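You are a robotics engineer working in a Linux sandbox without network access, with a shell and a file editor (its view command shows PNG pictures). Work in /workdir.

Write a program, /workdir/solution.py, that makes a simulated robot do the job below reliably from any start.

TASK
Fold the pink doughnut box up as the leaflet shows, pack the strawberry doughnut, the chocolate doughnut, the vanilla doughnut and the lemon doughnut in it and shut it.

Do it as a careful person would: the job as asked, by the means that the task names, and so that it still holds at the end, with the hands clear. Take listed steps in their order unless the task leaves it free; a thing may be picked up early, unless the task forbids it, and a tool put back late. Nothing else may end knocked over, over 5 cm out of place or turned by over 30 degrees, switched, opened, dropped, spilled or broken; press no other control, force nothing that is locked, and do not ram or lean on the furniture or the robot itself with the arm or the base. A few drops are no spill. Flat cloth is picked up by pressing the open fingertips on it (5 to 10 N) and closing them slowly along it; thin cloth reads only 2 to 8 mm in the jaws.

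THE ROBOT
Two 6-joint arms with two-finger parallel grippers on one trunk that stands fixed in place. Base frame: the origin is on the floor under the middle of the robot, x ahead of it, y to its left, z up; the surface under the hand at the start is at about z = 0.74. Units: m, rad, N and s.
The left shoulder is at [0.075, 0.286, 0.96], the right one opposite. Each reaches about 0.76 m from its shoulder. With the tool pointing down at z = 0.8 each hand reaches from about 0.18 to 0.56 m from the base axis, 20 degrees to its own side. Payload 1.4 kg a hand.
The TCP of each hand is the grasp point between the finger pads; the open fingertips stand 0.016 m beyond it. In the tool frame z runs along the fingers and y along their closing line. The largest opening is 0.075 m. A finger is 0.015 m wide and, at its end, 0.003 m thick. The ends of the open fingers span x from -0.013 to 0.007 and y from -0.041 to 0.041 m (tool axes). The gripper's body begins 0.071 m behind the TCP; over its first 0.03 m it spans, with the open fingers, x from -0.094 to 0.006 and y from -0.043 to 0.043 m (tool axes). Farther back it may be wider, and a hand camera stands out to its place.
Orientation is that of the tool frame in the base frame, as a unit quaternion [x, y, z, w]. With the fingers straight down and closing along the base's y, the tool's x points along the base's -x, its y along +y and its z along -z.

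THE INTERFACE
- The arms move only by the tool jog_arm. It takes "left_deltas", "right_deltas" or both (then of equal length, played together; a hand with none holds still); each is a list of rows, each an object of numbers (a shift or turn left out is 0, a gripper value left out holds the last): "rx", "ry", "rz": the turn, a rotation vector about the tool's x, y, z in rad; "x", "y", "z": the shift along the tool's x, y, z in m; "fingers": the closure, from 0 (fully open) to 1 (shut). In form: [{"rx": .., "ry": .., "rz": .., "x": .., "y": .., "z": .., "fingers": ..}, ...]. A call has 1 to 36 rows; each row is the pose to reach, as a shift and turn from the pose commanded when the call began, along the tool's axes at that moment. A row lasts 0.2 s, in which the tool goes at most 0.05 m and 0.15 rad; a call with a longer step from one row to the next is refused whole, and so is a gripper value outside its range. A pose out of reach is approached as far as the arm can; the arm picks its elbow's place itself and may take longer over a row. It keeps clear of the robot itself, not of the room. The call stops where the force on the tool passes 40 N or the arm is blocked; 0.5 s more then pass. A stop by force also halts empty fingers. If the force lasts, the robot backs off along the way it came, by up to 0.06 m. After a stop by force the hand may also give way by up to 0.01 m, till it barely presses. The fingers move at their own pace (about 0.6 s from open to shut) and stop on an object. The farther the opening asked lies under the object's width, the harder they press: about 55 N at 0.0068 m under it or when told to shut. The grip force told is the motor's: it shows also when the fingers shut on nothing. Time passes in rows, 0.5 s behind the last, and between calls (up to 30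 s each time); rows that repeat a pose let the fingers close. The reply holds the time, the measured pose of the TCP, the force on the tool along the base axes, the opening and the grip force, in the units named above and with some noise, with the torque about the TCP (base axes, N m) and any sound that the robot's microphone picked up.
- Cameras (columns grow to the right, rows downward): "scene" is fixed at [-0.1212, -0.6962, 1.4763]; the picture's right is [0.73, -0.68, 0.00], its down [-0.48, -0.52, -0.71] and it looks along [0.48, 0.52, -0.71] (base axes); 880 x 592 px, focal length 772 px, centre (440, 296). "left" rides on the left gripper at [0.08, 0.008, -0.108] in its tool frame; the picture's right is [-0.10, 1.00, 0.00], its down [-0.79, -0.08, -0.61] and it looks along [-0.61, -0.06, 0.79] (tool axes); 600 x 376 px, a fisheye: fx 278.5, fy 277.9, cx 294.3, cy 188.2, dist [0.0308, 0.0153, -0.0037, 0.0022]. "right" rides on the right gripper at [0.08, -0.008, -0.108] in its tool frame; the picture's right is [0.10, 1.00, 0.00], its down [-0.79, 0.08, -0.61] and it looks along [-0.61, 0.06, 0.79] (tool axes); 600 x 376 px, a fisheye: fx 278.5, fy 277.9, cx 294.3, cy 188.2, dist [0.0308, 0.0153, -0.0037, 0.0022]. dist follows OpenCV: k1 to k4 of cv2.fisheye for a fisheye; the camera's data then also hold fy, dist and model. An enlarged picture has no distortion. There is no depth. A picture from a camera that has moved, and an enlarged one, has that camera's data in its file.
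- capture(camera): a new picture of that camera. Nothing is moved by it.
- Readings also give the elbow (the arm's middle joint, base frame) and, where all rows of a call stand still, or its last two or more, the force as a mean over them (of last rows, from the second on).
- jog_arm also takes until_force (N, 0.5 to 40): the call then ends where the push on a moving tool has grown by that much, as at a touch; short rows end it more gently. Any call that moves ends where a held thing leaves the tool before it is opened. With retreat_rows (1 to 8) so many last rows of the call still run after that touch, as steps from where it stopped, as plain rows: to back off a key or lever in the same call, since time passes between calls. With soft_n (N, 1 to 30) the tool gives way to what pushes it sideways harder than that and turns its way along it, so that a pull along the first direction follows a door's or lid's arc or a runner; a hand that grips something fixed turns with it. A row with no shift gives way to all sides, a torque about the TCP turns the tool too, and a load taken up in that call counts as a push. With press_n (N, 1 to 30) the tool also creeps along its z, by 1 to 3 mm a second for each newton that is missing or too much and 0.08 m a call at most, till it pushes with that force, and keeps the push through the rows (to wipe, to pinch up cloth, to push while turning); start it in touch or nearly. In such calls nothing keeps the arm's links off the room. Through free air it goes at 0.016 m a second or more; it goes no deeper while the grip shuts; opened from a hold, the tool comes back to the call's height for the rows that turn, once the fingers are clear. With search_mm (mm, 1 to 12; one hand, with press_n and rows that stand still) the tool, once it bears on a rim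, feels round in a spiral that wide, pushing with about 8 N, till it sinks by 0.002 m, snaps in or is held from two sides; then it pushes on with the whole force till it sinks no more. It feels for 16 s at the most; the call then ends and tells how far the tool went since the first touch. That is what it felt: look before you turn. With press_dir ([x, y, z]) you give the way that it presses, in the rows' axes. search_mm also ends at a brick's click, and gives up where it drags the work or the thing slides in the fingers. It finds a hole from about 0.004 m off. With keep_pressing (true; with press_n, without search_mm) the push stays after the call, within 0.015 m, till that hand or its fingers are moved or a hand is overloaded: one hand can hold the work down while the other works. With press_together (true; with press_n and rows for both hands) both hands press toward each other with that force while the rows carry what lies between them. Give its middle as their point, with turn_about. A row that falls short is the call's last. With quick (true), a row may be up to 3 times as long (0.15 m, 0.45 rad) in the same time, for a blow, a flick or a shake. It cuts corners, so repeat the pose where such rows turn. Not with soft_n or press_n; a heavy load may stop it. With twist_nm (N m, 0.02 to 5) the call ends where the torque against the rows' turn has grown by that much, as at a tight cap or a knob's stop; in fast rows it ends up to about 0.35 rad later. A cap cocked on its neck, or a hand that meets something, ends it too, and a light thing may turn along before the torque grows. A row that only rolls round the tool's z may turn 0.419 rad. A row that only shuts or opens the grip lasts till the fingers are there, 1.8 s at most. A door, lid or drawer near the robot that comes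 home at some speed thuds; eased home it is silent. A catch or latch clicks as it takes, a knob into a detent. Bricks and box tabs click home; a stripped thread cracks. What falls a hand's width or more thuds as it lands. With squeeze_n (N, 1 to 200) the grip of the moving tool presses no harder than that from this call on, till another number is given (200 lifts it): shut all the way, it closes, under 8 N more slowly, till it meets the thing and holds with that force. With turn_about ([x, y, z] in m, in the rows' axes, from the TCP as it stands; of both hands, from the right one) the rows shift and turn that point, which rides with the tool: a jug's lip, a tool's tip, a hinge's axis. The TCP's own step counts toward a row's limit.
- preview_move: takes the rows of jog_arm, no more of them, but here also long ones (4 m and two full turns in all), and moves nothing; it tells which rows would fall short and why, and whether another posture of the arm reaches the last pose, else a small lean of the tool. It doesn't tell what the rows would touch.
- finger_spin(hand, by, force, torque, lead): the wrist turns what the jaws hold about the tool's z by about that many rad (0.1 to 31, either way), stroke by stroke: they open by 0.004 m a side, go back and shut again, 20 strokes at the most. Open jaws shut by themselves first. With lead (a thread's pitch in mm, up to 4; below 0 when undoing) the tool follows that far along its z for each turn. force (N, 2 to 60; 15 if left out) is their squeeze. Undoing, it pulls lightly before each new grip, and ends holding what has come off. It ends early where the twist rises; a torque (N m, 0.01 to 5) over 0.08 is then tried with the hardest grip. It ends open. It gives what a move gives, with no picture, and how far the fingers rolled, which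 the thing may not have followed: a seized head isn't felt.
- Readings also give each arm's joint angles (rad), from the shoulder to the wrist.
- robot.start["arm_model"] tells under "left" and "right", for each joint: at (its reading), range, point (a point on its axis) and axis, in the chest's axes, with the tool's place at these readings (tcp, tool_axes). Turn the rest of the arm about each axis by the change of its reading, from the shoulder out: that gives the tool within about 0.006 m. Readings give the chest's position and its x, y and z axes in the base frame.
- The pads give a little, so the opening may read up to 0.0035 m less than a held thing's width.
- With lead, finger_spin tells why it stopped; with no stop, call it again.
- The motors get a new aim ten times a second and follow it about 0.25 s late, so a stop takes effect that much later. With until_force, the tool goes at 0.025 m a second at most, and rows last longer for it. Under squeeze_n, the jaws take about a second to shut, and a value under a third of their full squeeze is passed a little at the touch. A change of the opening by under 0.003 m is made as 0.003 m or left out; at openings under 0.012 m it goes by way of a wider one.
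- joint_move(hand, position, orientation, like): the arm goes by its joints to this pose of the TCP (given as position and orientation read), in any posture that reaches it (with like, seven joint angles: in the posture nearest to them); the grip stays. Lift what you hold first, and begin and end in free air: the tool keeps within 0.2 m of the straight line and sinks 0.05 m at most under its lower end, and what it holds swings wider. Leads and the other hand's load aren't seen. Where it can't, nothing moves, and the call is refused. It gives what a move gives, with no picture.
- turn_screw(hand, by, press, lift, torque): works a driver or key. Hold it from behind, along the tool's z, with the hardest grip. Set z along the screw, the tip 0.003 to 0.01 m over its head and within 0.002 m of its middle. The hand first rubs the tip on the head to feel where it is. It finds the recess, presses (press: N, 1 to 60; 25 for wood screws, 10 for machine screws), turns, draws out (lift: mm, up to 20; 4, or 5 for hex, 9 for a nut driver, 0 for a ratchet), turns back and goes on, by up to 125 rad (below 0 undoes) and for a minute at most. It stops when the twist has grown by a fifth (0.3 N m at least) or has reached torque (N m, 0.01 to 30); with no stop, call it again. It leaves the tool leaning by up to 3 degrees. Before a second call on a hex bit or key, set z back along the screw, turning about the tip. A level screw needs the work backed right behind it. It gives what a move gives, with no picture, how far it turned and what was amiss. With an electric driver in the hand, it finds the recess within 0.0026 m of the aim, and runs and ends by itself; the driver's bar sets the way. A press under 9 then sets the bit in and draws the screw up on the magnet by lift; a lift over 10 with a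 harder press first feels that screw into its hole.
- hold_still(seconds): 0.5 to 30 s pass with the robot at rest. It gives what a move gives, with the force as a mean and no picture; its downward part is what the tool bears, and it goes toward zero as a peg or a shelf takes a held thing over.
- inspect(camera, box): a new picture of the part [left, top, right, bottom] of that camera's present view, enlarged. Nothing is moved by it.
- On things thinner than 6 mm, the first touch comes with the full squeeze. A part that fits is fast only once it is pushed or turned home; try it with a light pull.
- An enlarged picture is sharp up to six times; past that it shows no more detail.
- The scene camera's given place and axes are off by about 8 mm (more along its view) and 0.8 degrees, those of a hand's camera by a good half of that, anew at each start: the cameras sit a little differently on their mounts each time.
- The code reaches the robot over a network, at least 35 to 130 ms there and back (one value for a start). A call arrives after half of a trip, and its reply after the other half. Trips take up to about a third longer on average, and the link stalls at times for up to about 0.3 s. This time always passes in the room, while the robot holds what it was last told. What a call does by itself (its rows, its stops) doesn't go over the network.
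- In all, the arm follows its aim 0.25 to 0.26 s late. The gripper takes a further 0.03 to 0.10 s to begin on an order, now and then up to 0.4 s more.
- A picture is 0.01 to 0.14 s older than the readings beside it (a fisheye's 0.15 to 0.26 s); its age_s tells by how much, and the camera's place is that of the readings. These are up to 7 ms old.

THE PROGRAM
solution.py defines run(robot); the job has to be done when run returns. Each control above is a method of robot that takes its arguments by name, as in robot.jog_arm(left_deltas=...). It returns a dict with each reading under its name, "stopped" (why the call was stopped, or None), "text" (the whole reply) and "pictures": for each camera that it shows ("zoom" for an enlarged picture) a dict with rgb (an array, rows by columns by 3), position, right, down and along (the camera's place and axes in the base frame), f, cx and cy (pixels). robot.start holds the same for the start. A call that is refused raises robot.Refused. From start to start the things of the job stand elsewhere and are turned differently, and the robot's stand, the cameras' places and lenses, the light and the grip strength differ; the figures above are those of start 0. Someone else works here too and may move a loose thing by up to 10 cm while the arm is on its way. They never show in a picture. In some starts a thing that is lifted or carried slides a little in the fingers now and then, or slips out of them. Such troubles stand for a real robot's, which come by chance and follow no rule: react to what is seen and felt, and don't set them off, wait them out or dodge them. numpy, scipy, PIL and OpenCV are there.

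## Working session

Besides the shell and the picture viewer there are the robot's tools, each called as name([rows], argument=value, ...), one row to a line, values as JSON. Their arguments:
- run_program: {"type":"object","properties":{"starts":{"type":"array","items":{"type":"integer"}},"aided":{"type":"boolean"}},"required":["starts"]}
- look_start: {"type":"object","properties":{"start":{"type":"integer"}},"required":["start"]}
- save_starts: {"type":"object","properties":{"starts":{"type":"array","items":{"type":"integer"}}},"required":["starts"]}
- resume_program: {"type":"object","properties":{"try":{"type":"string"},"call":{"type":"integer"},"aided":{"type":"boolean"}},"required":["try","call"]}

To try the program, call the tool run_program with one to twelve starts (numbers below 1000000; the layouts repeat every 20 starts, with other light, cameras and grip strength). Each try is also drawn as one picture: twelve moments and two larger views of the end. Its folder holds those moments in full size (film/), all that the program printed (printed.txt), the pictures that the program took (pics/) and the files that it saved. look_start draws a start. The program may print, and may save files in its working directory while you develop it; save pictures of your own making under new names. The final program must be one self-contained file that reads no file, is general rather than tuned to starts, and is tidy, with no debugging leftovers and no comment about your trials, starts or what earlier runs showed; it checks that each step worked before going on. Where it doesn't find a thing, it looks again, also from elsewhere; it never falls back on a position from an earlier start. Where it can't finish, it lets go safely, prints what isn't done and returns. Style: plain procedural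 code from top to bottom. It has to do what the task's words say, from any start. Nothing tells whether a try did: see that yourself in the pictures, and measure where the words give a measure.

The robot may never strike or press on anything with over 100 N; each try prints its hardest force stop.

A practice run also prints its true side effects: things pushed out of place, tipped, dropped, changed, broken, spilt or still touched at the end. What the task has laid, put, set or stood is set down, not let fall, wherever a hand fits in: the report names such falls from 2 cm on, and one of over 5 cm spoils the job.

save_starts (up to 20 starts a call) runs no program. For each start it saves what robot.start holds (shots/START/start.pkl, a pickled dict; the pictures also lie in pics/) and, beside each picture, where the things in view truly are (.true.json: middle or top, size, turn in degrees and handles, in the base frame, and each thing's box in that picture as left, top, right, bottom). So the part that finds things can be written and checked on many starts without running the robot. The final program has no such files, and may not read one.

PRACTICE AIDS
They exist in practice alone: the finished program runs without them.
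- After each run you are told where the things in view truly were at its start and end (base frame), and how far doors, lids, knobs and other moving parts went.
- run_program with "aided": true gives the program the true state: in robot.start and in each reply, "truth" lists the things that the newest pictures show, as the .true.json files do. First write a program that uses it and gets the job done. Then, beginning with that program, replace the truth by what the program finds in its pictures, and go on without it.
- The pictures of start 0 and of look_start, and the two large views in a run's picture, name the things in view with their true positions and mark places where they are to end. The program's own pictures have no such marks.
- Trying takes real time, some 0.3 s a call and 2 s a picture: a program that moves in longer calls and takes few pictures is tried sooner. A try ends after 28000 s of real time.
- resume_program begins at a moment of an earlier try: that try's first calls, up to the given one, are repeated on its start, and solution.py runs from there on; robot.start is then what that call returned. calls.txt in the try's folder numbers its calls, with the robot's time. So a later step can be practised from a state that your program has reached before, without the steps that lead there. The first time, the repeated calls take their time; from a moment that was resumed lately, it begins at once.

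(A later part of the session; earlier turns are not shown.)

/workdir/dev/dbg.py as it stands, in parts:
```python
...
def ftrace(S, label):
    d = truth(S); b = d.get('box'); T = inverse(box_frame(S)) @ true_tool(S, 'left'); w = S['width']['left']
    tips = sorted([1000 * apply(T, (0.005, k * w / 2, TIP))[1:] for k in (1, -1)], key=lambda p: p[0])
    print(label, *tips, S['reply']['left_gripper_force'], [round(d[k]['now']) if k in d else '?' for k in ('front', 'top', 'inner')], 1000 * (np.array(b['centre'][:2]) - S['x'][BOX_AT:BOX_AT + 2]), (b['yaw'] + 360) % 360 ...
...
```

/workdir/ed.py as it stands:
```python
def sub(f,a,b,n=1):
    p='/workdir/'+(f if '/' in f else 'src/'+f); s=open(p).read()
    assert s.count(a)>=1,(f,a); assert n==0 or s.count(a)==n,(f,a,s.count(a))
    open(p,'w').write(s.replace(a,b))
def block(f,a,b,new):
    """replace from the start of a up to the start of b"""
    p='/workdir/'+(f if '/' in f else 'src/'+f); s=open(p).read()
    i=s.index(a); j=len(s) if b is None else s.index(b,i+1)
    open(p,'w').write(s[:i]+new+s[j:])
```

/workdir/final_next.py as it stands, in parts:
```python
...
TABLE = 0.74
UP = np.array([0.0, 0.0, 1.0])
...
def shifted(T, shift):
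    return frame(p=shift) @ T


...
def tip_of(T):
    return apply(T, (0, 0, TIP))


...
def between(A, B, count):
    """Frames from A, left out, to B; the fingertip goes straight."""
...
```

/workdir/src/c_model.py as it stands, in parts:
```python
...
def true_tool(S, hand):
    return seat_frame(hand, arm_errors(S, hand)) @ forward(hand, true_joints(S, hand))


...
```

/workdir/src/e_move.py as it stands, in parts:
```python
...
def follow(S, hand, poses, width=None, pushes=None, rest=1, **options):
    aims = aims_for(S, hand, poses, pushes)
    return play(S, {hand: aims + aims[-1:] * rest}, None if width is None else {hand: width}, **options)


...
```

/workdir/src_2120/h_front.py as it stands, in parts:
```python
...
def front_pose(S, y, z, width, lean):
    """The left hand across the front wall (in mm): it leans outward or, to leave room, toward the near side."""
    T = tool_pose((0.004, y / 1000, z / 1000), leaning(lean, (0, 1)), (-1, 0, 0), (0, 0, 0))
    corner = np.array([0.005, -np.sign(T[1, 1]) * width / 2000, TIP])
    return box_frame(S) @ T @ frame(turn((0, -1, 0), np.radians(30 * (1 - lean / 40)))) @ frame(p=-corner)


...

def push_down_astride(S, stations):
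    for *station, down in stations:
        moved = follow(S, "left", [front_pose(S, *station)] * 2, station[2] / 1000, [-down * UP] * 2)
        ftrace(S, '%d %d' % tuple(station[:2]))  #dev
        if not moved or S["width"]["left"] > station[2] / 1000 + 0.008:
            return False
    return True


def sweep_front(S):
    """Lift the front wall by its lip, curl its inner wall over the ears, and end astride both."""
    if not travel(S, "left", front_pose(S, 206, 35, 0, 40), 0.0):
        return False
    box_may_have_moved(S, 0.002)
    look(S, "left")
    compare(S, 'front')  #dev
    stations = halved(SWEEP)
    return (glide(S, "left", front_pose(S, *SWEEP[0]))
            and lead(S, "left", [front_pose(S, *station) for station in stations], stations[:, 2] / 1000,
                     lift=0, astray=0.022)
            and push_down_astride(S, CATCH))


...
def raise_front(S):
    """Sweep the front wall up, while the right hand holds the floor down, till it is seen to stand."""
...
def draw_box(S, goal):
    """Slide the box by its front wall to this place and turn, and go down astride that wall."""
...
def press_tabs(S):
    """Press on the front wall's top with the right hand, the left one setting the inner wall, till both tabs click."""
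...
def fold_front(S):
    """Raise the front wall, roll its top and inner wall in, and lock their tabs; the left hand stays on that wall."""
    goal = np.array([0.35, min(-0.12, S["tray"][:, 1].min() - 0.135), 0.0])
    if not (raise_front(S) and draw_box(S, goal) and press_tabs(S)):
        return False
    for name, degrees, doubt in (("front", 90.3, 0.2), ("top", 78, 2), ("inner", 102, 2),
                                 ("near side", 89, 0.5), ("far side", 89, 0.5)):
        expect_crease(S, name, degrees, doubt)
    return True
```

```bash
cd /workdir && cat > a.py <<'EOF'
from ed import *
block('h_front.py', 'def push_down_astride', 'def sweep_front', '''def push_down_astride(S, stations):
    """Go down astride the front wall; the push eases once the fingertips are down, and after a stop."""
    for *station, down in stations:
        if tip_of(true_tool(S, "left"))[2] < TABLE + 0.006:
            down = min(down, 8)
        moved = any(follow(S, "left", [front_pose(S, *station)] * 2, station[2] / 1000, [-force * UP] * 2)
                    for force in (down, 0.7 * down, 0.5 * down))
        ftrace(S, '%d %d' % tuple(station[:2]))  #dev
        if not moved or S["width"]["left"] > station[2] / 1000 + 0.008:
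            return False
    return True


''')
sub('h_front.py', '''    if not (raise_front(S) and draw_box(S, goal) and press_tabs(S)):
        return False
''', '''    if not raise_front(S):
        return False
    if not (draw_box(S, goal) and press_tabs(S)):
        T = true_tool(S, "left")
        follow(S, "left", [shifted(T, height * UP) for height in np.linspace(0.002, 0.06, 12)], np.linspace(0.03, 0.06, 4))
        return False
''')
EOF
python3 a.py; sed -n '/^def fold_front/,$p' src/h_front.py; cat src/j_pack.py src/k_shut.py
```

```text
def fold_front(S):
    """Raise the front wall, roll its top and inner wall in, and lock their tabs; the left hand stays on that wall."""
    goal = np.array([0.35, min(-0.12, S["tray"][:, 1].min() - 0.135), 0.0])
    if not raise_front(S):
        return False
    if not (draw_box(S, goal) and press_tabs(S)):
        T = true_tool(S, "left")
        follow(S, "left", [shifted(T, height * UP) for height in np.linspace(0.002, 0.06, 12)], np.linspace(0.03, 0.06, 4))
        return False
    for name, degrees, doubt in (("front", 90.3, 0.2), ("top", 78, 2), ("inner", 102, 2),
                                 ("near side", 89, 0.5), ("far side", 89, 0.5)):
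        expect_crease(S, name, degrees, doubt)
    return True


# ---------------------------------------------------------------- packing the doughnuts

GENTLE_SQUEEZE, CARRY_HEIGHT = 3.3, 0.07
PLACES = np.array([(0.039, -0.043, 0), (-0.039, -0.043, 0), (0.039, 0.031, 0), (-0.039, 0.031, 0)])


def doughnut_grip(middle, bearing, lean):
    """Jaws on either side of a doughnut; the hand's top leans toward its camera, which stands at this bearing."""
    way = np.array([np.cos(np.radians(bearing)), np.sin(np.radians(bearing)), 0.0])
    height = TABLE + DOUGHNUT_MIDDLE - 0.001 + 0.008 * np.sin(np.radians(lean))
    return tool_pose(np.r_[middle, height], leaning(lean, way), way, (-0.005, 0, 0.008))


def hand_outline(width):
    """Points on the outer edges of the fingers and on the underside of the camera, in the tool frame."""
    depths = np.arange(0, 0.088, 0.004)
    thickness = np.interp(depths, (0, 0.028, 0.064, 0.087), (0.002, 0.007, 0.022, 0.028))
    fingers = [(x, side * (width / 2 + share * t), TIP - depth) for depth, t in zip(depths, thickness)
               for x, share in ((0.005, 1.0), (-0.01 - 0.97 * depth, 0.4)) for side in (-1, 1)]
    return np.array(fingers + list(product(np.arange(0.066, 0.1, 0.008), np.arange(-0.024, 0.025, 0.008), (-0.095,))))


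def gap_around(S, T, width, others):
    """How far a hand at this frame keeps from the box's walls and lid and from these doughnuts."""
    points = apply(T, hand_outline(width))
    gaps = [np.max([np.linalg.norm(points[:, :2] - middle, axis=1) - DOUGHNUT_RADIUS,
                    points[:, 2] - TABLE - 0.027], axis=0).min() for middle in others]
    for name, F in panel_frames(crease_angles(S)).items():
        if name != "floor":
            flat = apply(inverse(box_frame(S) @ F), points)
            normals, limits = sides_of(PANELS[name]["outline"])
            beyond = np.maximum((flat[:, :2] @ normals.T - limits).max(axis=1), 0)
            gaps.append(np.hypot(beyond, flat[:, 2] - CARD / 2).min() - CARD / 2)
    return min(gaps)


def best_bearing(S, hand, middle, lean, width, others):
    """The bearing at which this hand has most room at a doughnut: its worth, and the bearing."""
    home = np.degrees(np.arctan2(*(ARM_BASE[hand][:2] - middle)[::-1]))
    best = (-np.inf, 0.0)
    for off in range(-90, 91, 15):
        T = doughnut_grip(middle, home + off, lean)
        if at_ease(S, hand, T) and at_ease(S, hand, raised(T, CARRY_HEIGHT)):
            failures = sum(np.all(np.abs(untwist(inverse(F) @ T)) < np.repeat((0.02, 0.15), 3)) for F in S["missed"])
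            worth = min(gap_around(S, T, width, others), 0.012) - 2e-5 * abs(off) - 0.008 * failures
            best = max(best, (worth, home + off))
    return best


def plan_carry(S, middle, place, others):
    """How to bring a doughnut to a place: the plan's worth, the hand, its lean, and its bearings at both ends."""
    plans = []
    for hand, lean in product(HANDS, (0, 10, 20, 26, 32)):
        (a, taking), (b, setting) = (best_bearing(S, hand, point, lean, width, others)
                                     for point, width in ((middle, 0.07), (apply(box_frame(S), place)[:2], 0.062)))
        worth = min(a, b) + 0.1 * (a + b) - 1e-4 * lean - 0.008 * (hand != S["packer"])
        plans.append((worth, hand, lean, taking, setting))
    return max(plans)


def holds_doughnut(S, hand):
    return 0.038 < S["width"][hand] < 0.062


def take_doughnut(S, hand, middle, bearing, lean):
    """Look at a doughnut from close by, and close the jaws on it gently; tells whether they hold it."""
    for _ in range(3):
        if not travel(S, hand, raised(doughnut_grip(middle, bearing, lean), 0.06), OPEN, CARRY_HEIGHT):
            return False
        seen = see_doughnuts(S, hand, take(S, hand))
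        before, middle = middle, min(seen, key=lambda point: np.linalg.norm(point - middle), default=None)
        if middle is None or np.linalg.norm(middle - before) > 0.03:
            return False
        if np.linalg.norm(middle - before) < 0.012:
            break
    T = doughnut_grip(middle, bearing, lean)
    glide(S, hand, raised(T, 0.034), 0.07)
    settle(S, hand, raised(T, 0.034), 0.002, 2)
    if not (glide(S, hand, T, speed=0.05)
            and play(S, {hand: [S["aim"][hand]] * 9}, {hand: 0.0}, squeeze_n=GENTLE_SQUEEZE)):
        return False
    sweets(S, 'gripped', hand, middle)  #dev
    return holds_doughnut(S, hand)


def set_doughnut(S, hand, place, bearing, lean):
    """Carry the held doughnut to a place of the box and lower it to the floor; tells whether it was held so far."""
    def grip():
        return doughnut_grip(apply(box_frame(S), place)[:2], bearing, lean)

    T = true_tool(S, hand)
    if not (follow(S, hand, between(T, raised(T, CARRY_HEIGHT), 4), rest=0) and holds_doughnut(S, hand)
            and glide(S, hand, raised(grip(), CARRY_HEIGHT), speed=0.15) and holds_doughnut(S, hand)):
        return False
    box_may_have_moved(S, 0.003)
    if not look(S, hand):
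        return False
    compare(S, 'over box')  #dev
    done = (glide(S, hand, raised(grip(), CARRY_HEIGHT), rest=0)
            and glide(S, hand, shifted(grip(), -0.001 * UP), speed=0.05))
    sweets(S, 'down', hand, grip()[:2, 3])  #dev
    return done and holds_doughnut(S, hand)


def carry_doughnut(S, middle, place, hand, lean, taking, setting):
    """Bring a doughnut to its place, or else put it back; tells whether it was set down there."""
    done = False
    if take_doughnut(S, hand, middle, taking, lean):
        S["carrying"], home = True, true_tool(S, hand)
        done = set_doughnut(S, hand, place, setting, lean)
        if not done and holds_doughnut(S, hand):
            S["missed"].append(doughnut_grip(apply(box_frame(S), place)[:2], setting, lean))
            travel(S, hand, home, height=CARRY_HEIGHT)
        S["carrying"] = False
    else:
        S["missed"].append(doughnut_grip(middle, taking, lean))
    width = min(max(S["width"][hand], 0.05) + 0.011, OPEN)
    play(S, {hand: [S["aim"][hand]] * 4}, {hand: width})
    T = true_tool(S, hand)
    follow(S, hand, between(T, raised(T, CARRY_HEIGHT), 5), width, squeeze_n=200)
    sweets(S, 'left', hand, T[:2, 3])  #dev
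    return done


def pack_with(S, hand):
    """Make this the hand that works over the tray and the box, the other one keeping aside."""
    if hand != S["packer"]:
        park(S, S["packer"], lid_top(S))
        S["packer"] = hand
        look_down(S, hand, apply(box_frame(S), (0, 0.06, 0)), lid_top(S))


def doughnuts_near(S, point):
    """The doughnuts that show from above a point of the table."""
    for hand in sorted(HANDS, key=lambda hand: hand != S["packer"]):
        if view_pose(S, hand, point) is not None:
            pack_with(S, hand)
            picture = look_down(S, hand, point, 0.1)
            if picture:
                return see_doughnuts(S, hand, picture), picture
    return [], None


def in_box(S, middle):
    return np.abs(apply(inverse(box_frame(S)), np.r_[middle, TABLE])[:2]).max() < 0.085


def survey(S):
    """The doughnuts in the box and those outside it; where some are missing, it looks farther afield."""
    inside = []
    for _ in range(2):
        before = box_frame(S)[:3, 3]
        picture = doughnuts_near(S, apply(box_frame(S), (0, 0.02, 0)))[1]
        box_may_have_moved(S, 0.003)
        if picture and look(S, S["packer"], picture=picture):
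            inside = [middle for middle in see_doughnuts(S, S["packer"], picture) if in_box(S, middle)]
            if np.linalg.norm(box_frame(S)[:3, 3] - before) < 0.03:
                break
    tray, outside = S["tray"].mean(axis=0), []
    gap = (tray + apply(box_frame(S), (0, 0.1, 0))[:2]) / 2
    for point in (tray, gap, tray + (0, 0.12), tray + (0.08, 0), tray - (0.1, 0), gap + (0.08, -0.08),
                  gap - (0.1, 0.08)):
        if len(inside) + len(outside) >= len(PLACES):
            break
        outside += [middle for middle in doughnuts_near(S, point)[0] if np.linalg.norm(middle - point) < 0.16
                    and not in_box(S, middle) and all(np.linalg.norm(middle - other) > 0.035 for other in outside)]
    print('survey', np.round(1000 * np.array(inside)).tolist(), np.round(1000 * np.array(outside)).tolist())  #dev
    return inside, outside[:len(PLACES) - len(inside)]


def pack_doughnuts(S):
    """Set the doughnuts in their places, the back row first; one that slipped is taken up and set down anew."""
    S["packer"], S["missed"], filled = "right", [], []
    pack_with(S, "left")
    for _ in range(14):
        inside, outside = survey(S)
        spots = apply(box_frame(S), PLACES)[:, :2]
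        filled = [k for k in filled if any(np.linalg.norm(middle - spots[k]) < 0.02 for middle in inside)]
        if len(filled) == len(PLACES):
            return park(S, S["packer"], 0.1)
        strays = [middle for middle in inside if all(np.linalg.norm(middle - spots[k]) >= 0.02 for k in filled)]
        plans = []
        for middle in strays or outside:
            others = [other for other in inside + outside if other is not middle]
            free = [k for k, spot in enumerate(spots) if all(np.linalg.norm(other - spot) > 0.058 for other in others)]
            plans += [(plan_carry(S, middle, PLACES[k], others), k, middle) for k in free[:1]]
        if plans:
            (worth, hand, *grip), k, middle = max(plans, key=lambda plan: plan[0])
            print('plan', k, middle * 1000, '%.4f' % worth, hand, np.round(grip))  #dev
            if worth > -0.02:
                pack_with(S, hand)
                filled += [k] * carry_doughnut(S, middle, PLACES[k], hand, *grip)
    return False


# ---------------------------------------------------------------- shutting the lid

# The angles of the back wall and of the lid while a fingertip brings the lid down, and on till its flap nearly lands.
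LID_CLOSING = np.array([(48, 28), (65, 36), (82, 43), (91, 50), (92, 56), (91, 61)], float)
LID_HOVER = np.array([(87, 64), (88, 68), (88, 71), (88, 73), (88, 73)], float)
# The right hand's opening with its rear finger clear of the back wall, and with that finger as a stop for the box.
LID_JAWS, STOP_JAWS = 0.071, 0.059
# The left fingertips' y and z in mm on their way from the table up to the flap.
TO_FLAP = np.array([(104, 0), (112, 8), (122, 30), (122, 52), (117, 62)], float)


def on_lid(S, back, lid, width=LID_JAWS):
    """The right hand's foremost fingertip on the lid's outer face; the other one hangs behind the back wall."""
    F = panel_frames({"back": np.radians(back), "lid": np.radians(lid)})["lid"]
    point = apply(F, PANELS["lid"]["point"] + (0, -0.055, -CARD))
    fingers = leaning(np.interp(back + lid, (100, 165), (45, 32)), (-0.15, -1))
    return shifted(box_frame(S) @ tool_pose(point, fingers, (-1, 0.15, 0), (0, width / 2, TIP)), S["slip"])


def foremost_tip(S, T):
    return apply(T, (0, S["width"]["right"] / 2, TIP))


def lead_lid(S, stations, most, width=LID_JAWS):
    return lead(S, "right", [on_lid(S, *station, width) for station in stations], width, most)


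def at_front(S, y, z, lean=27):
    """The shut left hand before the front wall (in mm)."""
    fingers = leaning(np.interp(z, (30, 55), (38, lean)), (0, 1))
    return box_frame(S) @ tool_pose((0, y / 1000, z / 1000), fingers, (-1, 0, 0))


def press_lid(S, back, lid, *forces):
    """Press on the lid with these forces; tells how high the pressing fingertip then is."""
    follow(S, "right", [on_lid(S, back, lid)] * len(forces), LID_JAWS, [-force * UP for force in forces])
    return foremost_tip(S, true_tool(S, "right"))[2] - TABLE


def front_picture(S):
    """A picture from before the box; the dark parts of its upper middle are shadows."""
    return {**take(S, "left"), "free of robot": np.s_[:135, 190:500]}


def lower_lid(S):
    """With the left hand as a stop for the box, push the back wall up and the lid most of the way down."""
    if not (travel(S, "left", at_front(S, 116, 75), 0.0) and view_lid(S, "back")):
        return False
    box_may_have_moved(S, 0.003)
    if not look(S, "left", picture=front_picture(S)):
        return False
    S["slip"] = np.zeros(3)
    first = on_lid(S, degrees_of(S, "back") - 12, degrees_of(S, "lid") - 5)
    if not (hold_down(S, "left", at_front(S, *TO_FLAP[0]), 0.0, 15)
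            and travel(S, "right", shifted(first, -0.09 * box_frame(S)[:3, 1]), LID_JAWS, height=lid_top(S))
            and glide(S, "right", first, rest=0) and lead_lid(S, halved(LID_CLOSING), 6)):
        return False
    S["x"][BOX_AT:BOX_AT + 2] += 0.006 * box_frame(S)[:2, 1]
    return follow(S, "left", [at_front(S, *station) for station in TO_FLAP], rest=2)


def see_lid(S, back, lid):
    """Measure the held lid, which stands at about these angles, and how far the fingertip has slipped on it."""
    for name, degrees, doubt in (("back", back, 2), ("lid", lid, 4), ("flap", degrees_of(S, "flap"), 3)):
        expect_crease(S, name, degrees, doubt)
    box_may_have_moved(S, 0.004)
    seen = look(S, "left", "lid", picture=front_picture(S))
    compare(S, 'lid flap back')  #dev
    meant = on_lid(S, degrees_of(S, "back"), degrees_of(S, "lid"), S["width"]["right"])
    most = np.array([0.015, 0.015, 0.007])
    S["slip"] = np.clip(S["slip"] + foremost_tip(S, true_tool(S, "right")) - foremost_tip(S, meant), -most, most)
    print('slip', 1000 * S['slip'])  #dev
    return seen and lid_direction(S) > 130


def tuck_flap(S, depth):
    """Push the flap's edge in over the front wall, the left fingertips going to this y in mm, and let it slide off them
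    into the box under the right hand's push; tells if it went in."""
    if not (see_lid(S, 84, 63) and lead_lid(S, LID_HOVER, 7) and see_lid(S, *LID_HOVER[-1])
            and lead_lid(S, LID_HOVER[-2:], 7, STOP_JAWS) and see_lid(S, *LID_HOVER[-1])):
        return False
    glide(S, "left", at_front(S, 108, 60, 34), rest=1)
    lead(S, "left", [at_front(S, y, 59, 34) for y in np.r_[np.linspace(100, depth, 6), depth]], 0.0, most=6)
    angles(S, 'tucked', SHUT); print(tip(S, 'right', (0, STOP_JAWS / 2, TIP)), tip(S, 'right', (0, -STOP_JAWS / 2, TIP)), S['push']['right'], tip(S, 'left'), S['push']['left']); take(S, 'left'); snap(S, (0, 0, 0.05), 0.15)  #dev
    down, out = np.clip((np.arange(1, 19) - np.c_[[0, 6]]) / np.c_[[6, 12]], 0, 1)
    ways = {"right": [on_lid(S, 88, 73 + 15 * share, STOP_JAWS) for share in down],
            "left": [at_front(S, depth + share * (90 - depth), 59, 34) for share in out]}
    pushes = {"right": S["push"]["right"] - np.outer(7 * down, UP), "left": np.outer(1 - out, S["push"]["left"])}
    play(S, {hand: aims_for(S, hand, ways[hand], pushes[hand]) for hand in HANDS})
    angles(S, 'lowered', SHUT); print(tip(S, 'right', (0, STOP_JAWS / 2, TIP)), tip(S, 'left'))  #dev
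    follow(S, "left", [at_front(S, *station) for station in ((102, 62), (117, 62))], rest=2)
    sank = press_lid(S, 89, 91, 9, 11, 11) < 0.0525
    angles(S, 'in %s' % sank, SHUT); print(tip(S, 'right', (0, LID_JAWS / 2, TIP)), tip(S, 'left'))  #dev
    if not sank:
        lead_lid(S, LID_HOVER[::-1], 3)
    return sank


def free_lid_direction(S):
    """Look in which direction the lid points while no hand touches it; 0 if it isn't seen."""
    for y, z in ((150, 110), (170, 150)):
        travel(S, "left", at_front(S, y, z), 0.0, height=0.08)
        box_may_have_moved(S, 0.006)
        guesses, picture = [], front_picture(S)
        for back, lid in ((88, 92), (86, 82), (80, 65), (65, 58), (52, 52), (45, 35)):
            expect_crease(S, "back", back, 3 if back > 80 else 8)
            expect_crease(S, "lid", lid, 8)
            guesses.append((S["x"].copy(), S["P"].copy()))
        seen = share_found(best_fit(S, "left", picture, guesses)) > 0.55
        compare(S, 'shut? lid flap back')  #dev
        if seen:
            return lid_direction(S)
    return 0


def press_home(S, force):
    """Press the tucked lid down near its front edge; tells whether it then lies level."""
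    T = at_front(S, 55, 51)
    if travel(S, "left", at_front(S, 55, 80), 0.0, height=0.08) and glide(S, "left", T, speed=0.03, rest=0):
        follow(S, "left", [T] * 3, pushes=[-share * force * UP for share in (0.4, 0.7, 1.0)], rest=2)
    angles(S, 'home', SHUT); print(tip(S, 'left'))  #dev
    withdraw(S, "left", distance=0.04)
    return free_lid_direction(S) > 177


def shut_lid(S):
    """Shut the lid with its wings and flap inside the box."""
    for _ in range(3):
        if lower_lid(S) and any(tuck_flap(S, depth) for depth in (65, 58, 52)):
            press_lid(S, 92, 90, 13, 16, 16)
            wait(S, CREASE_TIME)
            angles(S, 'down', SHUT)  #dev
        withdraw(S, "right", distance=0.09)
        wait(S, 3)
        if free_lid_direction(S) > 170:
            return any(press_home(S, force) for force in (3, 6, 9))
    return False
```

```bash
cd /workdir && cat > a.py <<'EOF'
from ed import *
sub('h_front.py', '''        follow(S, "left", [shifted(T, height * UP) for height in np.linspace(0.002, 0.06, 12)], np.linspace(0.03, 0.06, 4))
''', '''        follow(S, "left", between(T, shifted(T, 0.06 * UP), 12), np.linspace(0.03, 0.06, 4))
''')
EOF
python3 a.py; dev/final.sh; cp solution.py final_next.py
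cat > solution.py <<'EOF'
import numpy as np
from scipy.spatial.transform import Rotation
def truth(robot):
    r = robot.capture(camera='scene')
    print('   ', [(t['name'][-9:], t.get('now', t.get('centre'))) for t in r.get('truth', []) if t['name'].endswith(('box', 'front wall', 'inner wall', 'wall top'))])
def run(robot):
    R = Rotation.from_quat(robot.start['left_orientation']).as_matrix()
    rows = []
    for k in range(12):
        d = R.T @ np.array([0, 0, 0.008 + 0.005 * (k + 1)])
        rows.append(dict(x=d[0], y=d[1], z=d[2], fingers=1 - min(0.03 + 0.01 * k, 0.06) / 0.075))
    r = robot.jog_arm(left_deltas=rows + rows[-1:]); print(r['stopped']); truth(robot)
    d = R.T @ np.array([0, 0, 0.04])
    r = robot.jog_arm(left_deltas=[dict(x=d[0] * s, y=d[1] * s, z=d[2] * s, fingers=0) for s in (0.3, 1, 2, 2)]); truth(robot)
EOF
```

```text
2138 solution.py
```

resume_program(try="087_start100", call=237, aided=true)

```text
start 100: the program ran to its end; ended at 458 s after 4 calls; force stops 0; side effects: none; picture: runs/090_start100/film.png
truly, at the start (base frame, m): pink doughnut box middle [0.413, -0.238, 0.741], turned -176.0 degrees; strawberry doughnut middle [0.336, 0.124, 0.755], turned -171.0 degrees; pink doughnut box inside top [0.413, -0.24, 0.743], turned -176.0 degrees; chocolate doughnut middle [0.35, 0.04, 0.755], turned -101.0 degrees; vanilla doughnut middle [0.421, 0.138, 0.754], turned -31.0 degrees; lemon doughnut middle [0.434, 0.054, 0.755], turned 39.0 degrees; pink doughnut box right side middle [0.298, -0.247, 0.741], turned to 0.0 degrees (shut 90.0, open 0.0); pink doughnut box right front ear middle [0.289, -0.124, 0.741], turned to -0.0 degrees (shut 90.0, open 0.0); pink doughnut box front wall middle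 [0.404, -0.118, 0.741], turned to -0.0 degrees (shut 90.0, open 0.0); pink doughnut box wall top middle [0.402, -0.09, 0.741], turned to 0.0 degrees (shut 90.0, open 0.0); pink doughnut box inner wall middle [0.4, -0.064, 0.741], turned to 0.0 degrees (shut 90.0, open 0.0); doughnut tray middle [0.385, 0.089, 0.745], turned -81.0 degrees; pink doughnut box right back ear middle [0.307, -0.366, 0.741], turned to 0.0 degrees (shut 90.0, open 0.0); pink doughnut box left side middle [0.528, -0.23, 0.741], turned to 0.0 degrees (shut 90.0, open 0.0); pink doughnut box left front ear middle [0.519, -0.108, 0.741], turned to -0.0 degrees (shut 90.0, open 0.0); pink doughnut box back wall middle [0.422, -0.359, 0.741], turned to 0.0 degrees (shut 90.0, open 0.0)
truly, at the end (base frame, m): pink doughnut box middle [0.33, -0.136, 0.742], turned -178.0 degrees; strawberry doughnut middle [0.337, 0.14, 0.755], turned -175.0 degrees; pink doughnut box inside top [0.33, -0.138, 0.743], turned -178.0 degrees; chocolate doughnut middle [0.345, 0.056, 0.755], turned -105.0 degrees; vanilla doughnut middle [0.423, 0.149, 0.754], turned -34.0 degrees; lemon doughnut middle [0.43, 0.064, 0.755], turned 35.0 degrees; pink doughnut box inner wall middle [0.326, -0.027, 0.799], turned to 72.3 degrees (shut 90.0, open 0.0); pink doughnut box wall top middle [0.325, -0.009, 0.783], turned to 20.7 degrees (shut 90.0, open 0.0); pink doughnut box front wall middle [0.326, -0.025, 0.761], turned to 51.9 degrees (shut 90.0, open 0.0); pink doughnut box left front ear middle [0.392, -0.04, 0.769], turned to 88.4 degrees (shut 90.0, open 0.0); pink doughnut box right front ear middle [0.258, -0.045, 0.772], turned to 88.1 degrees (shut 90.0, open 0.0); pink doughnut box left lid wing middle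 [0.446, -0.371, 0.742], turned to 0.1 degrees (shut 90.0, open 0.0); pink doughnut box left back ear middle [0.402, -0.227, 0.769], turned to 89.2 degrees (shut 90.0, open 0.0); pink doughnut box lid middle [0.34, -0.372, 0.741], turned to 0.0 degrees (shut 90.0, open 0.0); pink doughnut box back wall middle [0.335, -0.257, 0.741], turned to -0.0 degrees (shut 90.0, open 0.0); pink doughnut box left side middle [0.425, -0.132, 0.765], turned to 82.6 degrees (shut 90.0, open 0.0)
truly, parts that move: pink doughnut box right side turns from 90 (shut) to 0 (open) degrees: 0 at the start, 0 to 87.2 on the way, 76.6 at the end; pink doughnut box right front ear turns from 90 (shut) to 0 (open) degrees: -0 at the start, -0 to 89.9 on the way, 88.1 at the end; pink doughnut box front wall turns from 90 (shut) to 0 (open) degrees: -0 at the start, -0 to 90.4 on the way, 51.9 at the end; pink doughnut box wall top turns from 90 (shut) to 0 (open) degrees: 0 at the start, 0 to 37.8 on the way, 20.7 at the end; pink doughnut box inner wall turns from 90 (shut) to 0 (open) degrees: 0 at the start, 0 to 123.4 on the way, 72.3 at the end; pink doughnut box right back ear turns from 90 (shut) to 0 (open) degrees: 0 at the start, 0 to 0 on the way, 0 at the end; pink doughnut box left side turns from 90 (shut) to 0 (open) degrees: 0 at the start, 0 to 87.3 on the way, 82.6 at the end; pink doughnut box left front ear turns from 90 (shut) to 0 (open) degrees: -0 at the start, -0 to 88.4 on the way, 88.4 at the end
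None
    [('ghnut box', [0.331, -0.134, 0.741]), ('ront wall', 58.5), (' wall top', 20.7), ('nner wall', 72.4)]
    [('ghnut box', [0.33, -0.136, 0.742]), ('nner wall', 72.3), (' wall top', 20.7), ('ront wall', 51.9)]
```

```bash
cd /workdir && cp final_next.py solution.py && cat runs/090_start100/printed.txt; awk 'length>120' solution.py | wc -l
```

```text
None
    [('ghnut box', [0.331, -0.134, 0.741]), ('ront wall', 58.5), (' wall top', 20.7), ('nner wall', 72.4)]
    [('ghnut box', [0.33, -0.136, 0.742]), ('nner wall', 72.3), (' wall top', 20.7), ('ront wall', 51.9)]
0
```

run_program(starts=[120,102,104], aided=false)

```text
start 120: the program ran to its end; ended at 982 s after 497 calls; force stops 0; side effects: none; picture: runs/091_start120/film.png
truly, at the start (base frame, m): pink doughnut box middle [0.413, -0.238, 0.741], turned -176.0 degrees; strawberry doughnut middle [0.336, 0.124, 0.755], turned -171.0 degrees; pink doughnut box inside top [0.413, -0.24, 0.743], turned -176.0 degrees; chocolate doughnut middle [0.35, 0.04, 0.755], turned -101.0 degrees; vanilla doughnut middle [0.421, 0.138, 0.754], turned -31.0 degrees; lemon doughnut middle [0.434, 0.054, 0.755], turned 39.0 degrees; pink doughnut box right front ear middle [0.289, -0.124, 0.741], turned to -0.0 degrees (shut 90.0, open 0.0); pink doughnut box right side middle [0.298, -0.247, 0.741], turned to 0.0 degrees (shut 90.0, open 0.0); doughnut tray middle [0.385, 0.089, 0.745], turned -81.0 degrees; pink doughnut box front wall middle [0.404, -0.118, 0.741], turned to -0.0 degrees (shut 90.0, open 0.0); pink doughnut box wall top middle [0.402, -0.09, 0.741], turned to 0.0 degrees (shut 90.0, open 0.0); pink doughnut box inner wall middle [0.4, -0.064, 0.741], turned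 to 0.0 degrees (shut 90.0, open 0.0); pink doughnut box right back ear middle [0.307, -0.366, 0.741], turned to 0.0 degrees (shut 90.0, open 0.0); pink doughnut box back wall middle [0.422, -0.359, 0.741], turned to 0.0 degrees (shut 90.0, open 0.0); pink doughnut box left front ear middle [0.519, -0.108, 0.741], turned to -0.0 degrees (shut 90.0, open 0.0); pink doughnut box left side middle [0.528, -0.23, 0.741], turned to 0.0 degrees (shut 90.0, open 0.0)
truly, at the end (base frame, m): pink doughnut box middle [0.36, -0.128, 0.741], turned -176.0 degrees; pink doughnut box inside top [0.36, -0.129, 0.743], turned -176.0 degrees; doughnut tray middle [0.385, 0.089, 0.745], turned -81.0 degrees; pink doughnut box back wall middle [0.367, -0.225, 0.766], turned to 87.4 degrees (shut 90.0, open 0.0); pink doughnut box right back ear middle [0.302, -0.226, 0.766], turned to 89.4 degrees (shut 90.0, open 0.0); pink doughnut box wall top middle [0.353, -0.034, 0.79], turned to 82.4 degrees (shut 90.0, open 0.0); pink doughnut box front wall middle [0.353, -0.031, 0.766], turned to 89.5 degrees (shut 90.0, open 0.0); pink doughnut box inner wall middle [0.353, -0.038, 0.767], turned to 96.7 degrees (shut 90.0, open 0.0); pink doughnut box right front ear middle [0.291, -0.039, 0.766], turned to 89.6 degrees (shut 90.0, open 0.0); pink doughnut box lid flap middle [0.353, -0.043, 0.766], turned to 86.0 degrees (shut 90.0, open 0.0); pink doughnut box lid middle [0.36, -0.135, 0.788], turned to 93.8 degrees (shut 90.0, open 0.0); pink doughnut box right lid wing middle [0.273, -0.138, 0.769], turned to 89.2 degrees (shut 90.0, open 0.0); pink doughnut box right side middle [0.268, -0.134, 0.766], turned to 89.5 degrees (shut 90.0, open 0.0); pink doughnut box left side middle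 [0.451, -0.121, 0.766], turned to 89.5 degrees (shut 90.0, open 0.0)
truly, parts that move: pink doughnut box right front ear turns from 90 (shut) to 0 (open) degrees: -0 at the start, -0 to 153.3 on the way, 89.6 at the end; pink doughnut box right side turns from 90 (shut) to 0 (open) degrees: 0 at the start, 0 to 132.2 on the way, 89.5 at the end; pink doughnut box front wall turns from 90 (shut) to 0 (open) degrees: -0 at the start, -1 to 92.2 on the way, 89.5 at the end; pink doughnut box wall top turns from 90 (shut) to 0 (open) degrees: 0 at the start, -0.8 to 86.6 on the way, 82.4 at the end; pink doughnut box inner wall turns from 90 (shut) to 0 (open) degrees: 0 at the start, 0 to 123.1 on the way, 96.7 at the end; pink doughnut box right back ear turns from 90 (shut) to 0 (open) degrees: 0 at the start, 0 to 153.6 on the way, 89.4 at the end; pink doughnut box back wall turns from 90 (shut) to 0 (open) degrees: 0 at the start, -0.7 to 90.5 on the way, 87.4 at the end; pink doughnut box left front ear turns from 90 (shut) to 0 (open) degrees: -0 at the start, -9.2 to 154.2 on the way, 89.6 at the end
Move cut short at 443 s: left hand out of reach, approached as far as the arm can: row 1 (row 1: the arm can't take that pose from this posture; short by 0.0 m and 0.07 rad)

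start 102: the program ran to its end; ended at 992 s after 529 calls; force stops 0; side effects: none; picture: runs/091_start102/film.png
truly, at the start (base frame, m): pink doughnut box middle [0.439, -0.141, 0.741], turned 176.0 degrees; strawberry doughnut middle [0.398, 0.247, 0.755], turned 176.0 degrees; pink doughnut box inside top [0.439, -0.143, 0.743], turned 176.0 degrees; chocolate doughnut middle [0.392, 0.162, 0.755], turned -114.0 degrees; vanilla doughnut middle [0.484, 0.241, 0.754], turned -44.0 degrees; lemon doughnut middle [0.477, 0.156, 0.755], turned 25.0 degrees; pink doughnut box right side middle [0.324, -0.132, 0.741], turned to 0.0 degrees (shut 90.0, open 0.0); pink doughnut box right front ear middle [0.333, -0.01, 0.741], turned to -0.0 degrees (shut 90.0, open 0.0); doughnut tray middle [0.438, 0.202, 0.745], turned -94.0 degrees; pink doughnut box front wall middle [0.448, -0.02, 0.741], turned to -0.0 degrees (shut 90.0, open 0.0); pink doughnut box right back ear middle [0.315, -0.252, 0.741], turned to 0.0 degrees (shut 90.0, open 0.0); pink doughnut box wall top middle [0.45, 0.007, 0.741], turned to 0.0 degrees (shut 90.0, open 0.0); pink doughnut box inner wall middle [0.452, 0.034, 0.741], turned to 0.0 degrees (shut 90.0, open 0.0); pink doughnut box back wall middle [0.43, -0.261, 0.741], turned to 0.0 degrees (shut 90.0, open 0.0); pink doughnut box left side middle [0.555, -0.149, 0.741], turned to 0.0 degrees (shut 90.0, open 0.0); pink doughnut box left front ear middle [0.563, -0.027, 0.741], turned to -0.0 degrees (shut 90.0, open 0.0)
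truly, at the end (base frame, m): pink doughnut box middle [0.35, -0.104, 0.741], turned 179.0 degrees; pink doughnut box inside top [0.35, -0.106, 0.743], turned 179.0 degrees; doughnut tray middle [0.433, 0.184, 0.745], turned -96.0 degrees; pink doughnut box wall top middle [0.352, -0.011, 0.79], turned to 75.8 degrees (shut 90.0, open 0.0); pink doughnut box front wall middle [0.352, -0.007, 0.766], turned to 89.6 degrees (shut 90.0, open 0.0); pink doughnut box inner wall middle [0.352, -0.014, 0.768], turned to 103.1 degrees (shut 90.0, open 0.0); pink doughnut box right front ear middle [0.29, -0.009, 0.766], turned to 89.6 degrees (shut 90.0, open 0.0); pink doughnut box lid flap middle [0.352, -0.019, 0.769], turned to 86.7 degrees (shut 90.0, open 0.0); pink doughnut box left front ear middle [0.415, -0.012, 0.766], turned to 89.6 degrees (shut 90.0, open 0.0); pink doughnut box back wall middle [0.348, -0.202, 0.766], turned to 87.4 degrees (shut 90.0, open 0.0); pink doughnut box right back ear middle [0.284, -0.196, 0.766], turned to 89.4 degrees (shut 90.0, open 0.0); pink doughnut box lid middle [0.35, -0.111, 0.789], turned to 93.0 degrees (shut 90.0, open 0.0); pink doughnut box right side middle [0.259, -0.102, 0.766], turned to 89.5 degrees (shut 90.0, open 0.0); pink doughnut box right lid wing middle [0.263, -0.106, 0.77], turned to 89.0 degrees (shut 90.0, open 0.0); pink doughnut box left lid wing middle [0.438, -0.11, 0.77], turned to 87.7 degrees (shut 90.0, open 0.0); pink doughnut box left side middle [0.442, -0.106, 0.766], turned to 89.5 degrees (shut 90.0, open 0.0)
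truly, parts that move: pink doughnut box right side turns from 90 (shut) to 0 (open) degrees: 0 at the start, 0 to 133.8 on the way, 89.5 at the end; pink doughnut box right front ear turns from 90 (shut) to 0 (open) degrees: -0 at the start, -0 to 153.5 on the way, 89.6 at the end; pink doughnut box front wall turns from 90 (shut) to 0 (open) degrees: -0 at the start, -1.3 to 91.6 on the way, 89.6 at the end; pink doughnut box right back ear turns from 90 (shut) to 0 (open) degrees: 0 at the start, 0 to 153.4 on the way, 89.4 at the end; pink doughnut box wall top turns from 90 (shut) to 0 (open) degrees: 0 at the start, -0.3 to 80.5 on the way, 75.8 at the end; pink doughnut box inner wall turns from 90 (shut) to 0 (open) degrees: 0 at the start, 0 to 123.6 on the way, 103.1 at the end; pink doughnut box back wall turns from 90 (shut) to 0 (open) degrees: 0 at the start, -0.6 to 90.5 on the way, 87.4 at the end; pink doughnut box left side turns from 90 (shut) to 0 (open) degrees: 0 at the start, 0 to 142.5 on the way, 89.5 at the end

start 104: the program ran to its end; ended at 960 s after 499 calls; force stops 0; side effects: none; picture: runs/091_start104/film.png
truly, at the start (base frame, m): pink doughnut box middle [0.387, -0.168, 0.741], turned 167.0 degrees; strawberry doughnut middle [0.416, 0.209, 0.755], turned 174.0 degrees; pink doughnut box inside top [0.386, -0.17, 0.743], turned 167.0 degrees; chocolate doughnut middle [0.407, 0.124, 0.755], turned -116.0 degrees; vanilla doughnut middle [0.501, 0.2, 0.754], turned -46.0 degrees; lemon doughnut middle [0.492, 0.115, 0.755], turned 24.0 degrees; pink doughnut box right side middle [0.274, -0.142, 0.741], turned to -0.0 degrees (shut 90.0, open 0.0); pink doughnut box right front ear middle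 [0.302, -0.023, 0.741], turned to -0.0 degrees (shut 90.0, open 0.0); pink doughnut box front wall middle [0.414, -0.051, 0.741], turned to -0.0 degrees (shut 90.0, open 0.0); pink doughnut box wall top middle [0.42, -0.024, 0.741], turned to 0.0 degrees (shut 90.0, open 0.0); doughnut tray middle [0.454, 0.162, 0.745], turned -96.0 degrees; pink doughnut box inner wall middle [0.426, 0.002, 0.741], turned to 0.0 degrees (shut 90.0, open 0.0); pink doughnut box right back ear middle [0.247, -0.26, 0.741], turned to 0.0 degrees (shut 90.0, open 0.0); pink doughnut box back wall middle [0.359, -0.286, 0.741], turned to 0.0 degrees (shut 90.0, open 0.0); pink doughnut box left side middle [0.499, -0.194, 0.741], turned to 0.0 degrees (shut 90.0, open 0.0); pink doughnut box left front ear middle [0.527, -0.075, 0.741], turned to -0.0 degrees (shut 90.0, open 0.0)
truly, at the end (base frame, m): pink doughnut box middle [0.358, -0.104, 0.741], turned -179.0 degrees; pink doughnut box inside top [0.358, -0.106, 0.743], turned -179.0 degrees; doughnut tray middle [0.454, 0.162, 0.745], turned -96.0 degrees; pink doughnut box wall top middle [0.357, -0.011, 0.79], turned to 80.6 degrees (shut 90.0, open 0.0); pink doughnut box front wall middle [0.357, -0.008, 0.766], turned to 89.5 degrees (shut 90.0, open 0.0); pink doughnut box inner wall middle [0.357, -0.015, 0.767], turned to 98.4 degrees (shut 90.0, open 0.0); pink doughnut box right front ear middle [0.295, -0.012, 0.766], turned to 89.6 degrees (shut 90.0, open 0.0); pink doughnut box lid flap middle [0.357, -0.019, 0.763], turned to 85.5 degrees (shut 90.0, open 0.0); pink doughnut box back wall middle [0.359, -0.202, 0.766], turned to 87.7 degrees (shut 90.0, open 0.0); pink doughnut box right back ear middle [0.294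, -0.198, 0.766], turned to 89.4 degrees (shut 90.0, open 0.0); pink doughnut box lid middle [0.358, -0.111, 0.786], turned to 94.3 degrees (shut 90.0, open 0.0); pink doughnut box right lid wing middle [0.271, -0.11, 0.767], turned to 88.6 degrees (shut 90.0, open 0.0); pink doughnut box right side middle [0.266, -0.105, 0.766], turned to 89.6 degrees (shut 90.0, open 0.0); pink doughnut box left side middle [0.45, -0.104, 0.766], turned to 89.6 degrees (shut 90.0, open 0.0)
truly, parts that move: pink doughnut box right side turns from 90 (shut) to 0 (open) degrees: -0 at the start, -0 to 131.4 on the way, 89.6 at the end; pink doughnut box right front ear turns from 90 (shut) to 0 (open) degrees: -0 at the start, -0 to 153.7 on the way, 89.6 at the end; pink doughnut box front wall turns from 90 (shut) to 0 (open) degrees: -0 at the start, -1.3 to 91.1 on the way, 89.5 at the end; pink doughnut box wall top turns from 90 (shut) to 0 (open) degrees: 0 at the start, -0.9 to 84.6 on the way, 80.6 at the end; pink doughnut box inner wall turns from 90 (shut) to 0 (open) degrees: 0 at the start, 0 to 122.9 on the way, 98.4 at the end; pink doughnut box right back ear turns from 90 (shut) to 0 (open) degrees: 0 at the start, 0 to 153.7 on the way, 89.4 at the end; pink doughnut box back wall turns from 90 (shut) to 0 (open) degrees: 0 at the start, -0.4 to 90.5 on the way, 87.7 at the end; pink doughnut box left side turns from 90 (shut) to 0 (open) degrees: 0 at the start, 0 to 142.4 on the way, 89.6 at the end
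```

```bash
cd /workdir && cmp solution.py final_next.py && cmp solution.py runs/091_start120/solution.py && cp solution.py final_091.py; for s in 120 102 104; do echo $s; cat runs/091_start$s/printed.txt; ls runs/091_start$s/film | tr '\n' ' '; echo; ls runs/091_start$s/pics | grep png | sort -n | tail -22 | tr '\n' ' '; echo; done; cat dev/mont.py
```

```text
120
Move cut short at 443 s: left hand out of reach, approached as far as the arm can: row 1 (row 1: the arm can't take that pose from this posture; short by 0.0 m and 0.07 rad)
00_0s.png 01_36s.png 02_71s.png 03_112s.png 04_171s.png 05_242s.png 06_307s.png 07_423s.png 08_593s.png 09_735s.png 10_859s.png 11_982s.png 
430_left.png 437_left.png 443_left.png 445_left.png 447_left.png 453_left.png 460_left.png 462_left.png 464_left.png 470_left.png 476_left.png 478_left.png 481_left.png 487_left.png 493_left.png 497_right.png 498_left.png 515_left.png 521_left.png 524_left.png 542_left.png 548_left.png 
102
00_0s.png 01_42s.png 02_78s.png 03_109s.png 04_160s.png 05_234s.png 06_322s.png 07_451s.png 08_623s.png 09_729s.png 10_858s.png 11_992s.png 
464_left.png 466_left.png 473_left.png 479_left.png 481_left.png 483_left.png 490_left.png 492_left.png 494_left.png 501_left.png 507_left.png 509_left.png 511_left.png 518_left.png 525_left.png 529_right.png 530_left.png 546_left.png 552_left.png 555_left.png 573_left.png 579_left.png 
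104
00_0s.png 01_37s.png 02_75s.png 03_113s.png 04_164s.png 05_238s.png 06_303s.png 07_418s.png 08_575s.png 09_714s.png 10_835s.png 11_960s.png 
433_left.png 439_left.png 441_left.png 443_left.png 449_left.png 456_left.png 458_left.png 460_left.png 466_left.png 472_left.png 475_left.png 477_left.png 483_left.png 489_left.png 493_right.png 494_left.png 511_left.png 517_left.png 520_left.png 538_left.png 544_left.png 550_left.png 
#!/usr/bin/env python3
"""mont.py out.png cols width files... : labelled montage (gamma via env G)"""
import sys, os, cv2, numpy as np
def mont(out, cols, w, ims, names=None, g=0.75):
    tiles=[]
    for i,im in enumerate(ims):
        h=int(im.shape[0]*w/im.shape[1]); im=cv2.resize(im,(w,h),interpolation=cv2.INTER_AREA if w<im.shape[1] else cv2.INTER_CUBIC)
        im=(255*(im/255.)**g).astype(np.uint8)
        if names: cv2.putText(im,names[i],(4,14),0,0.45,(0,255,255),1,cv2.LINE_AA)
        tiles.append(im)
    rows=[]
    for r in range(0,len(tiles),cols):
        t=tiles[r:r+cols]; H=max(x.shape[0] for x in t)
        t=[np.pad(x,((0,H-x.shape[0]),(0,0),(0,0))) for x in t]+[np.zeros((H,w,3),np.uint8)]*(cols-len(t))
        rows.append(np.hstack(t))
    cv2.imwrite(out,np.vstack(rows))
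if __name__=='__main__':
    fs=sys.argv[4:]
    mont(sys.argv[1],int(sys.argv[2]),int(sys.argv[3]),[cv2.imread(f) for f in fs],[os.path.basename(f)[:-4] for f in fs],float(os.environ.get('G',0.75)))
```

View /workdir/runs/091_start120/film.png

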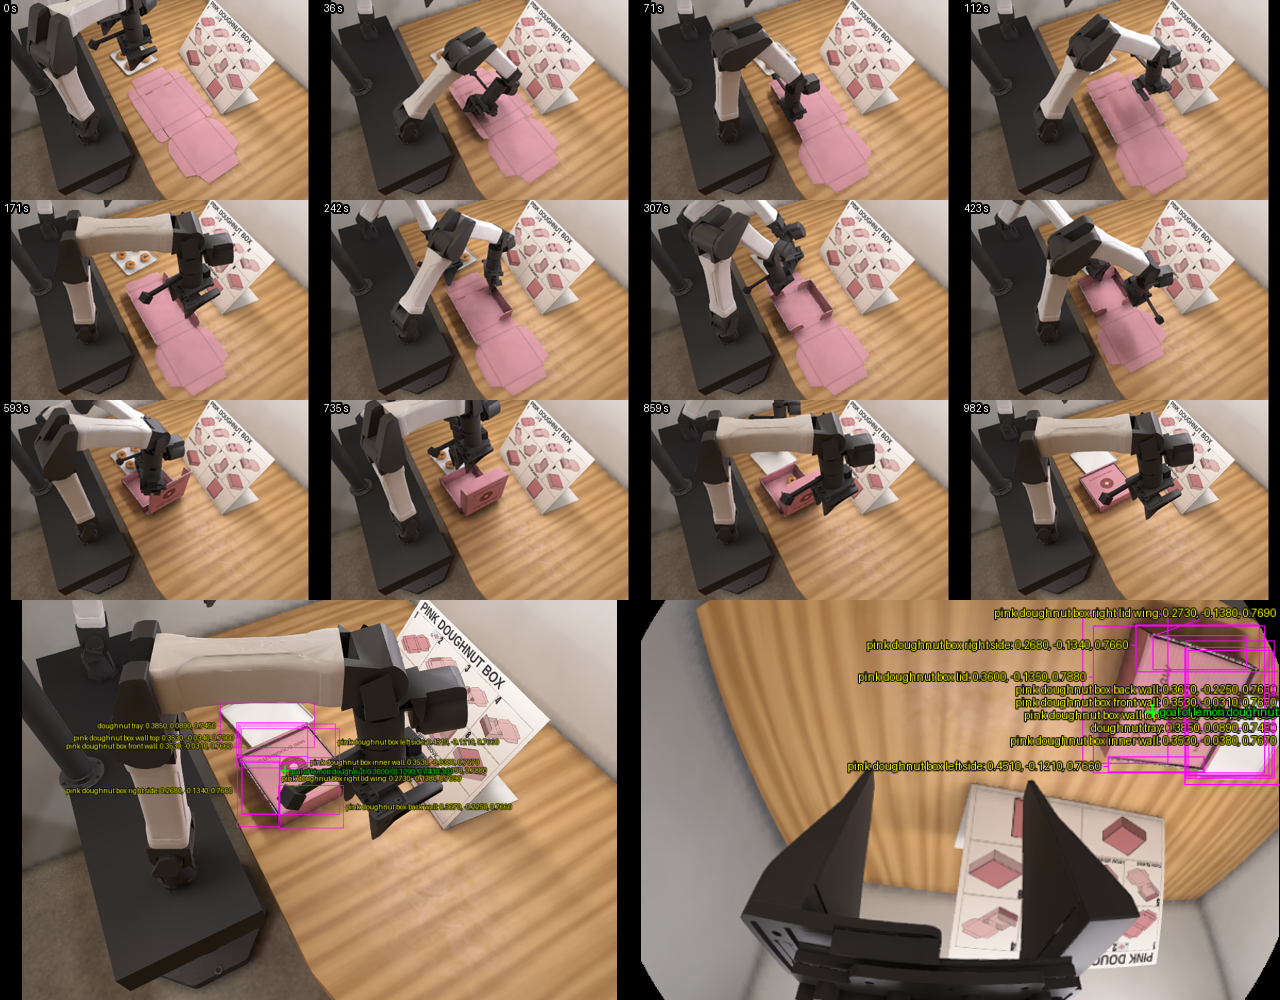

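```bash
cd /workdir && python3 dev/mont.py m.png 3 480 runs/091_start120/pics/{493_left,497_right,548_left}.png runs/091_start102/pics/{525_left,529_right,579_left}.png runs/091_start104/pics/{489_left,493_right,550_left}.png
```

```text
(no output)
```

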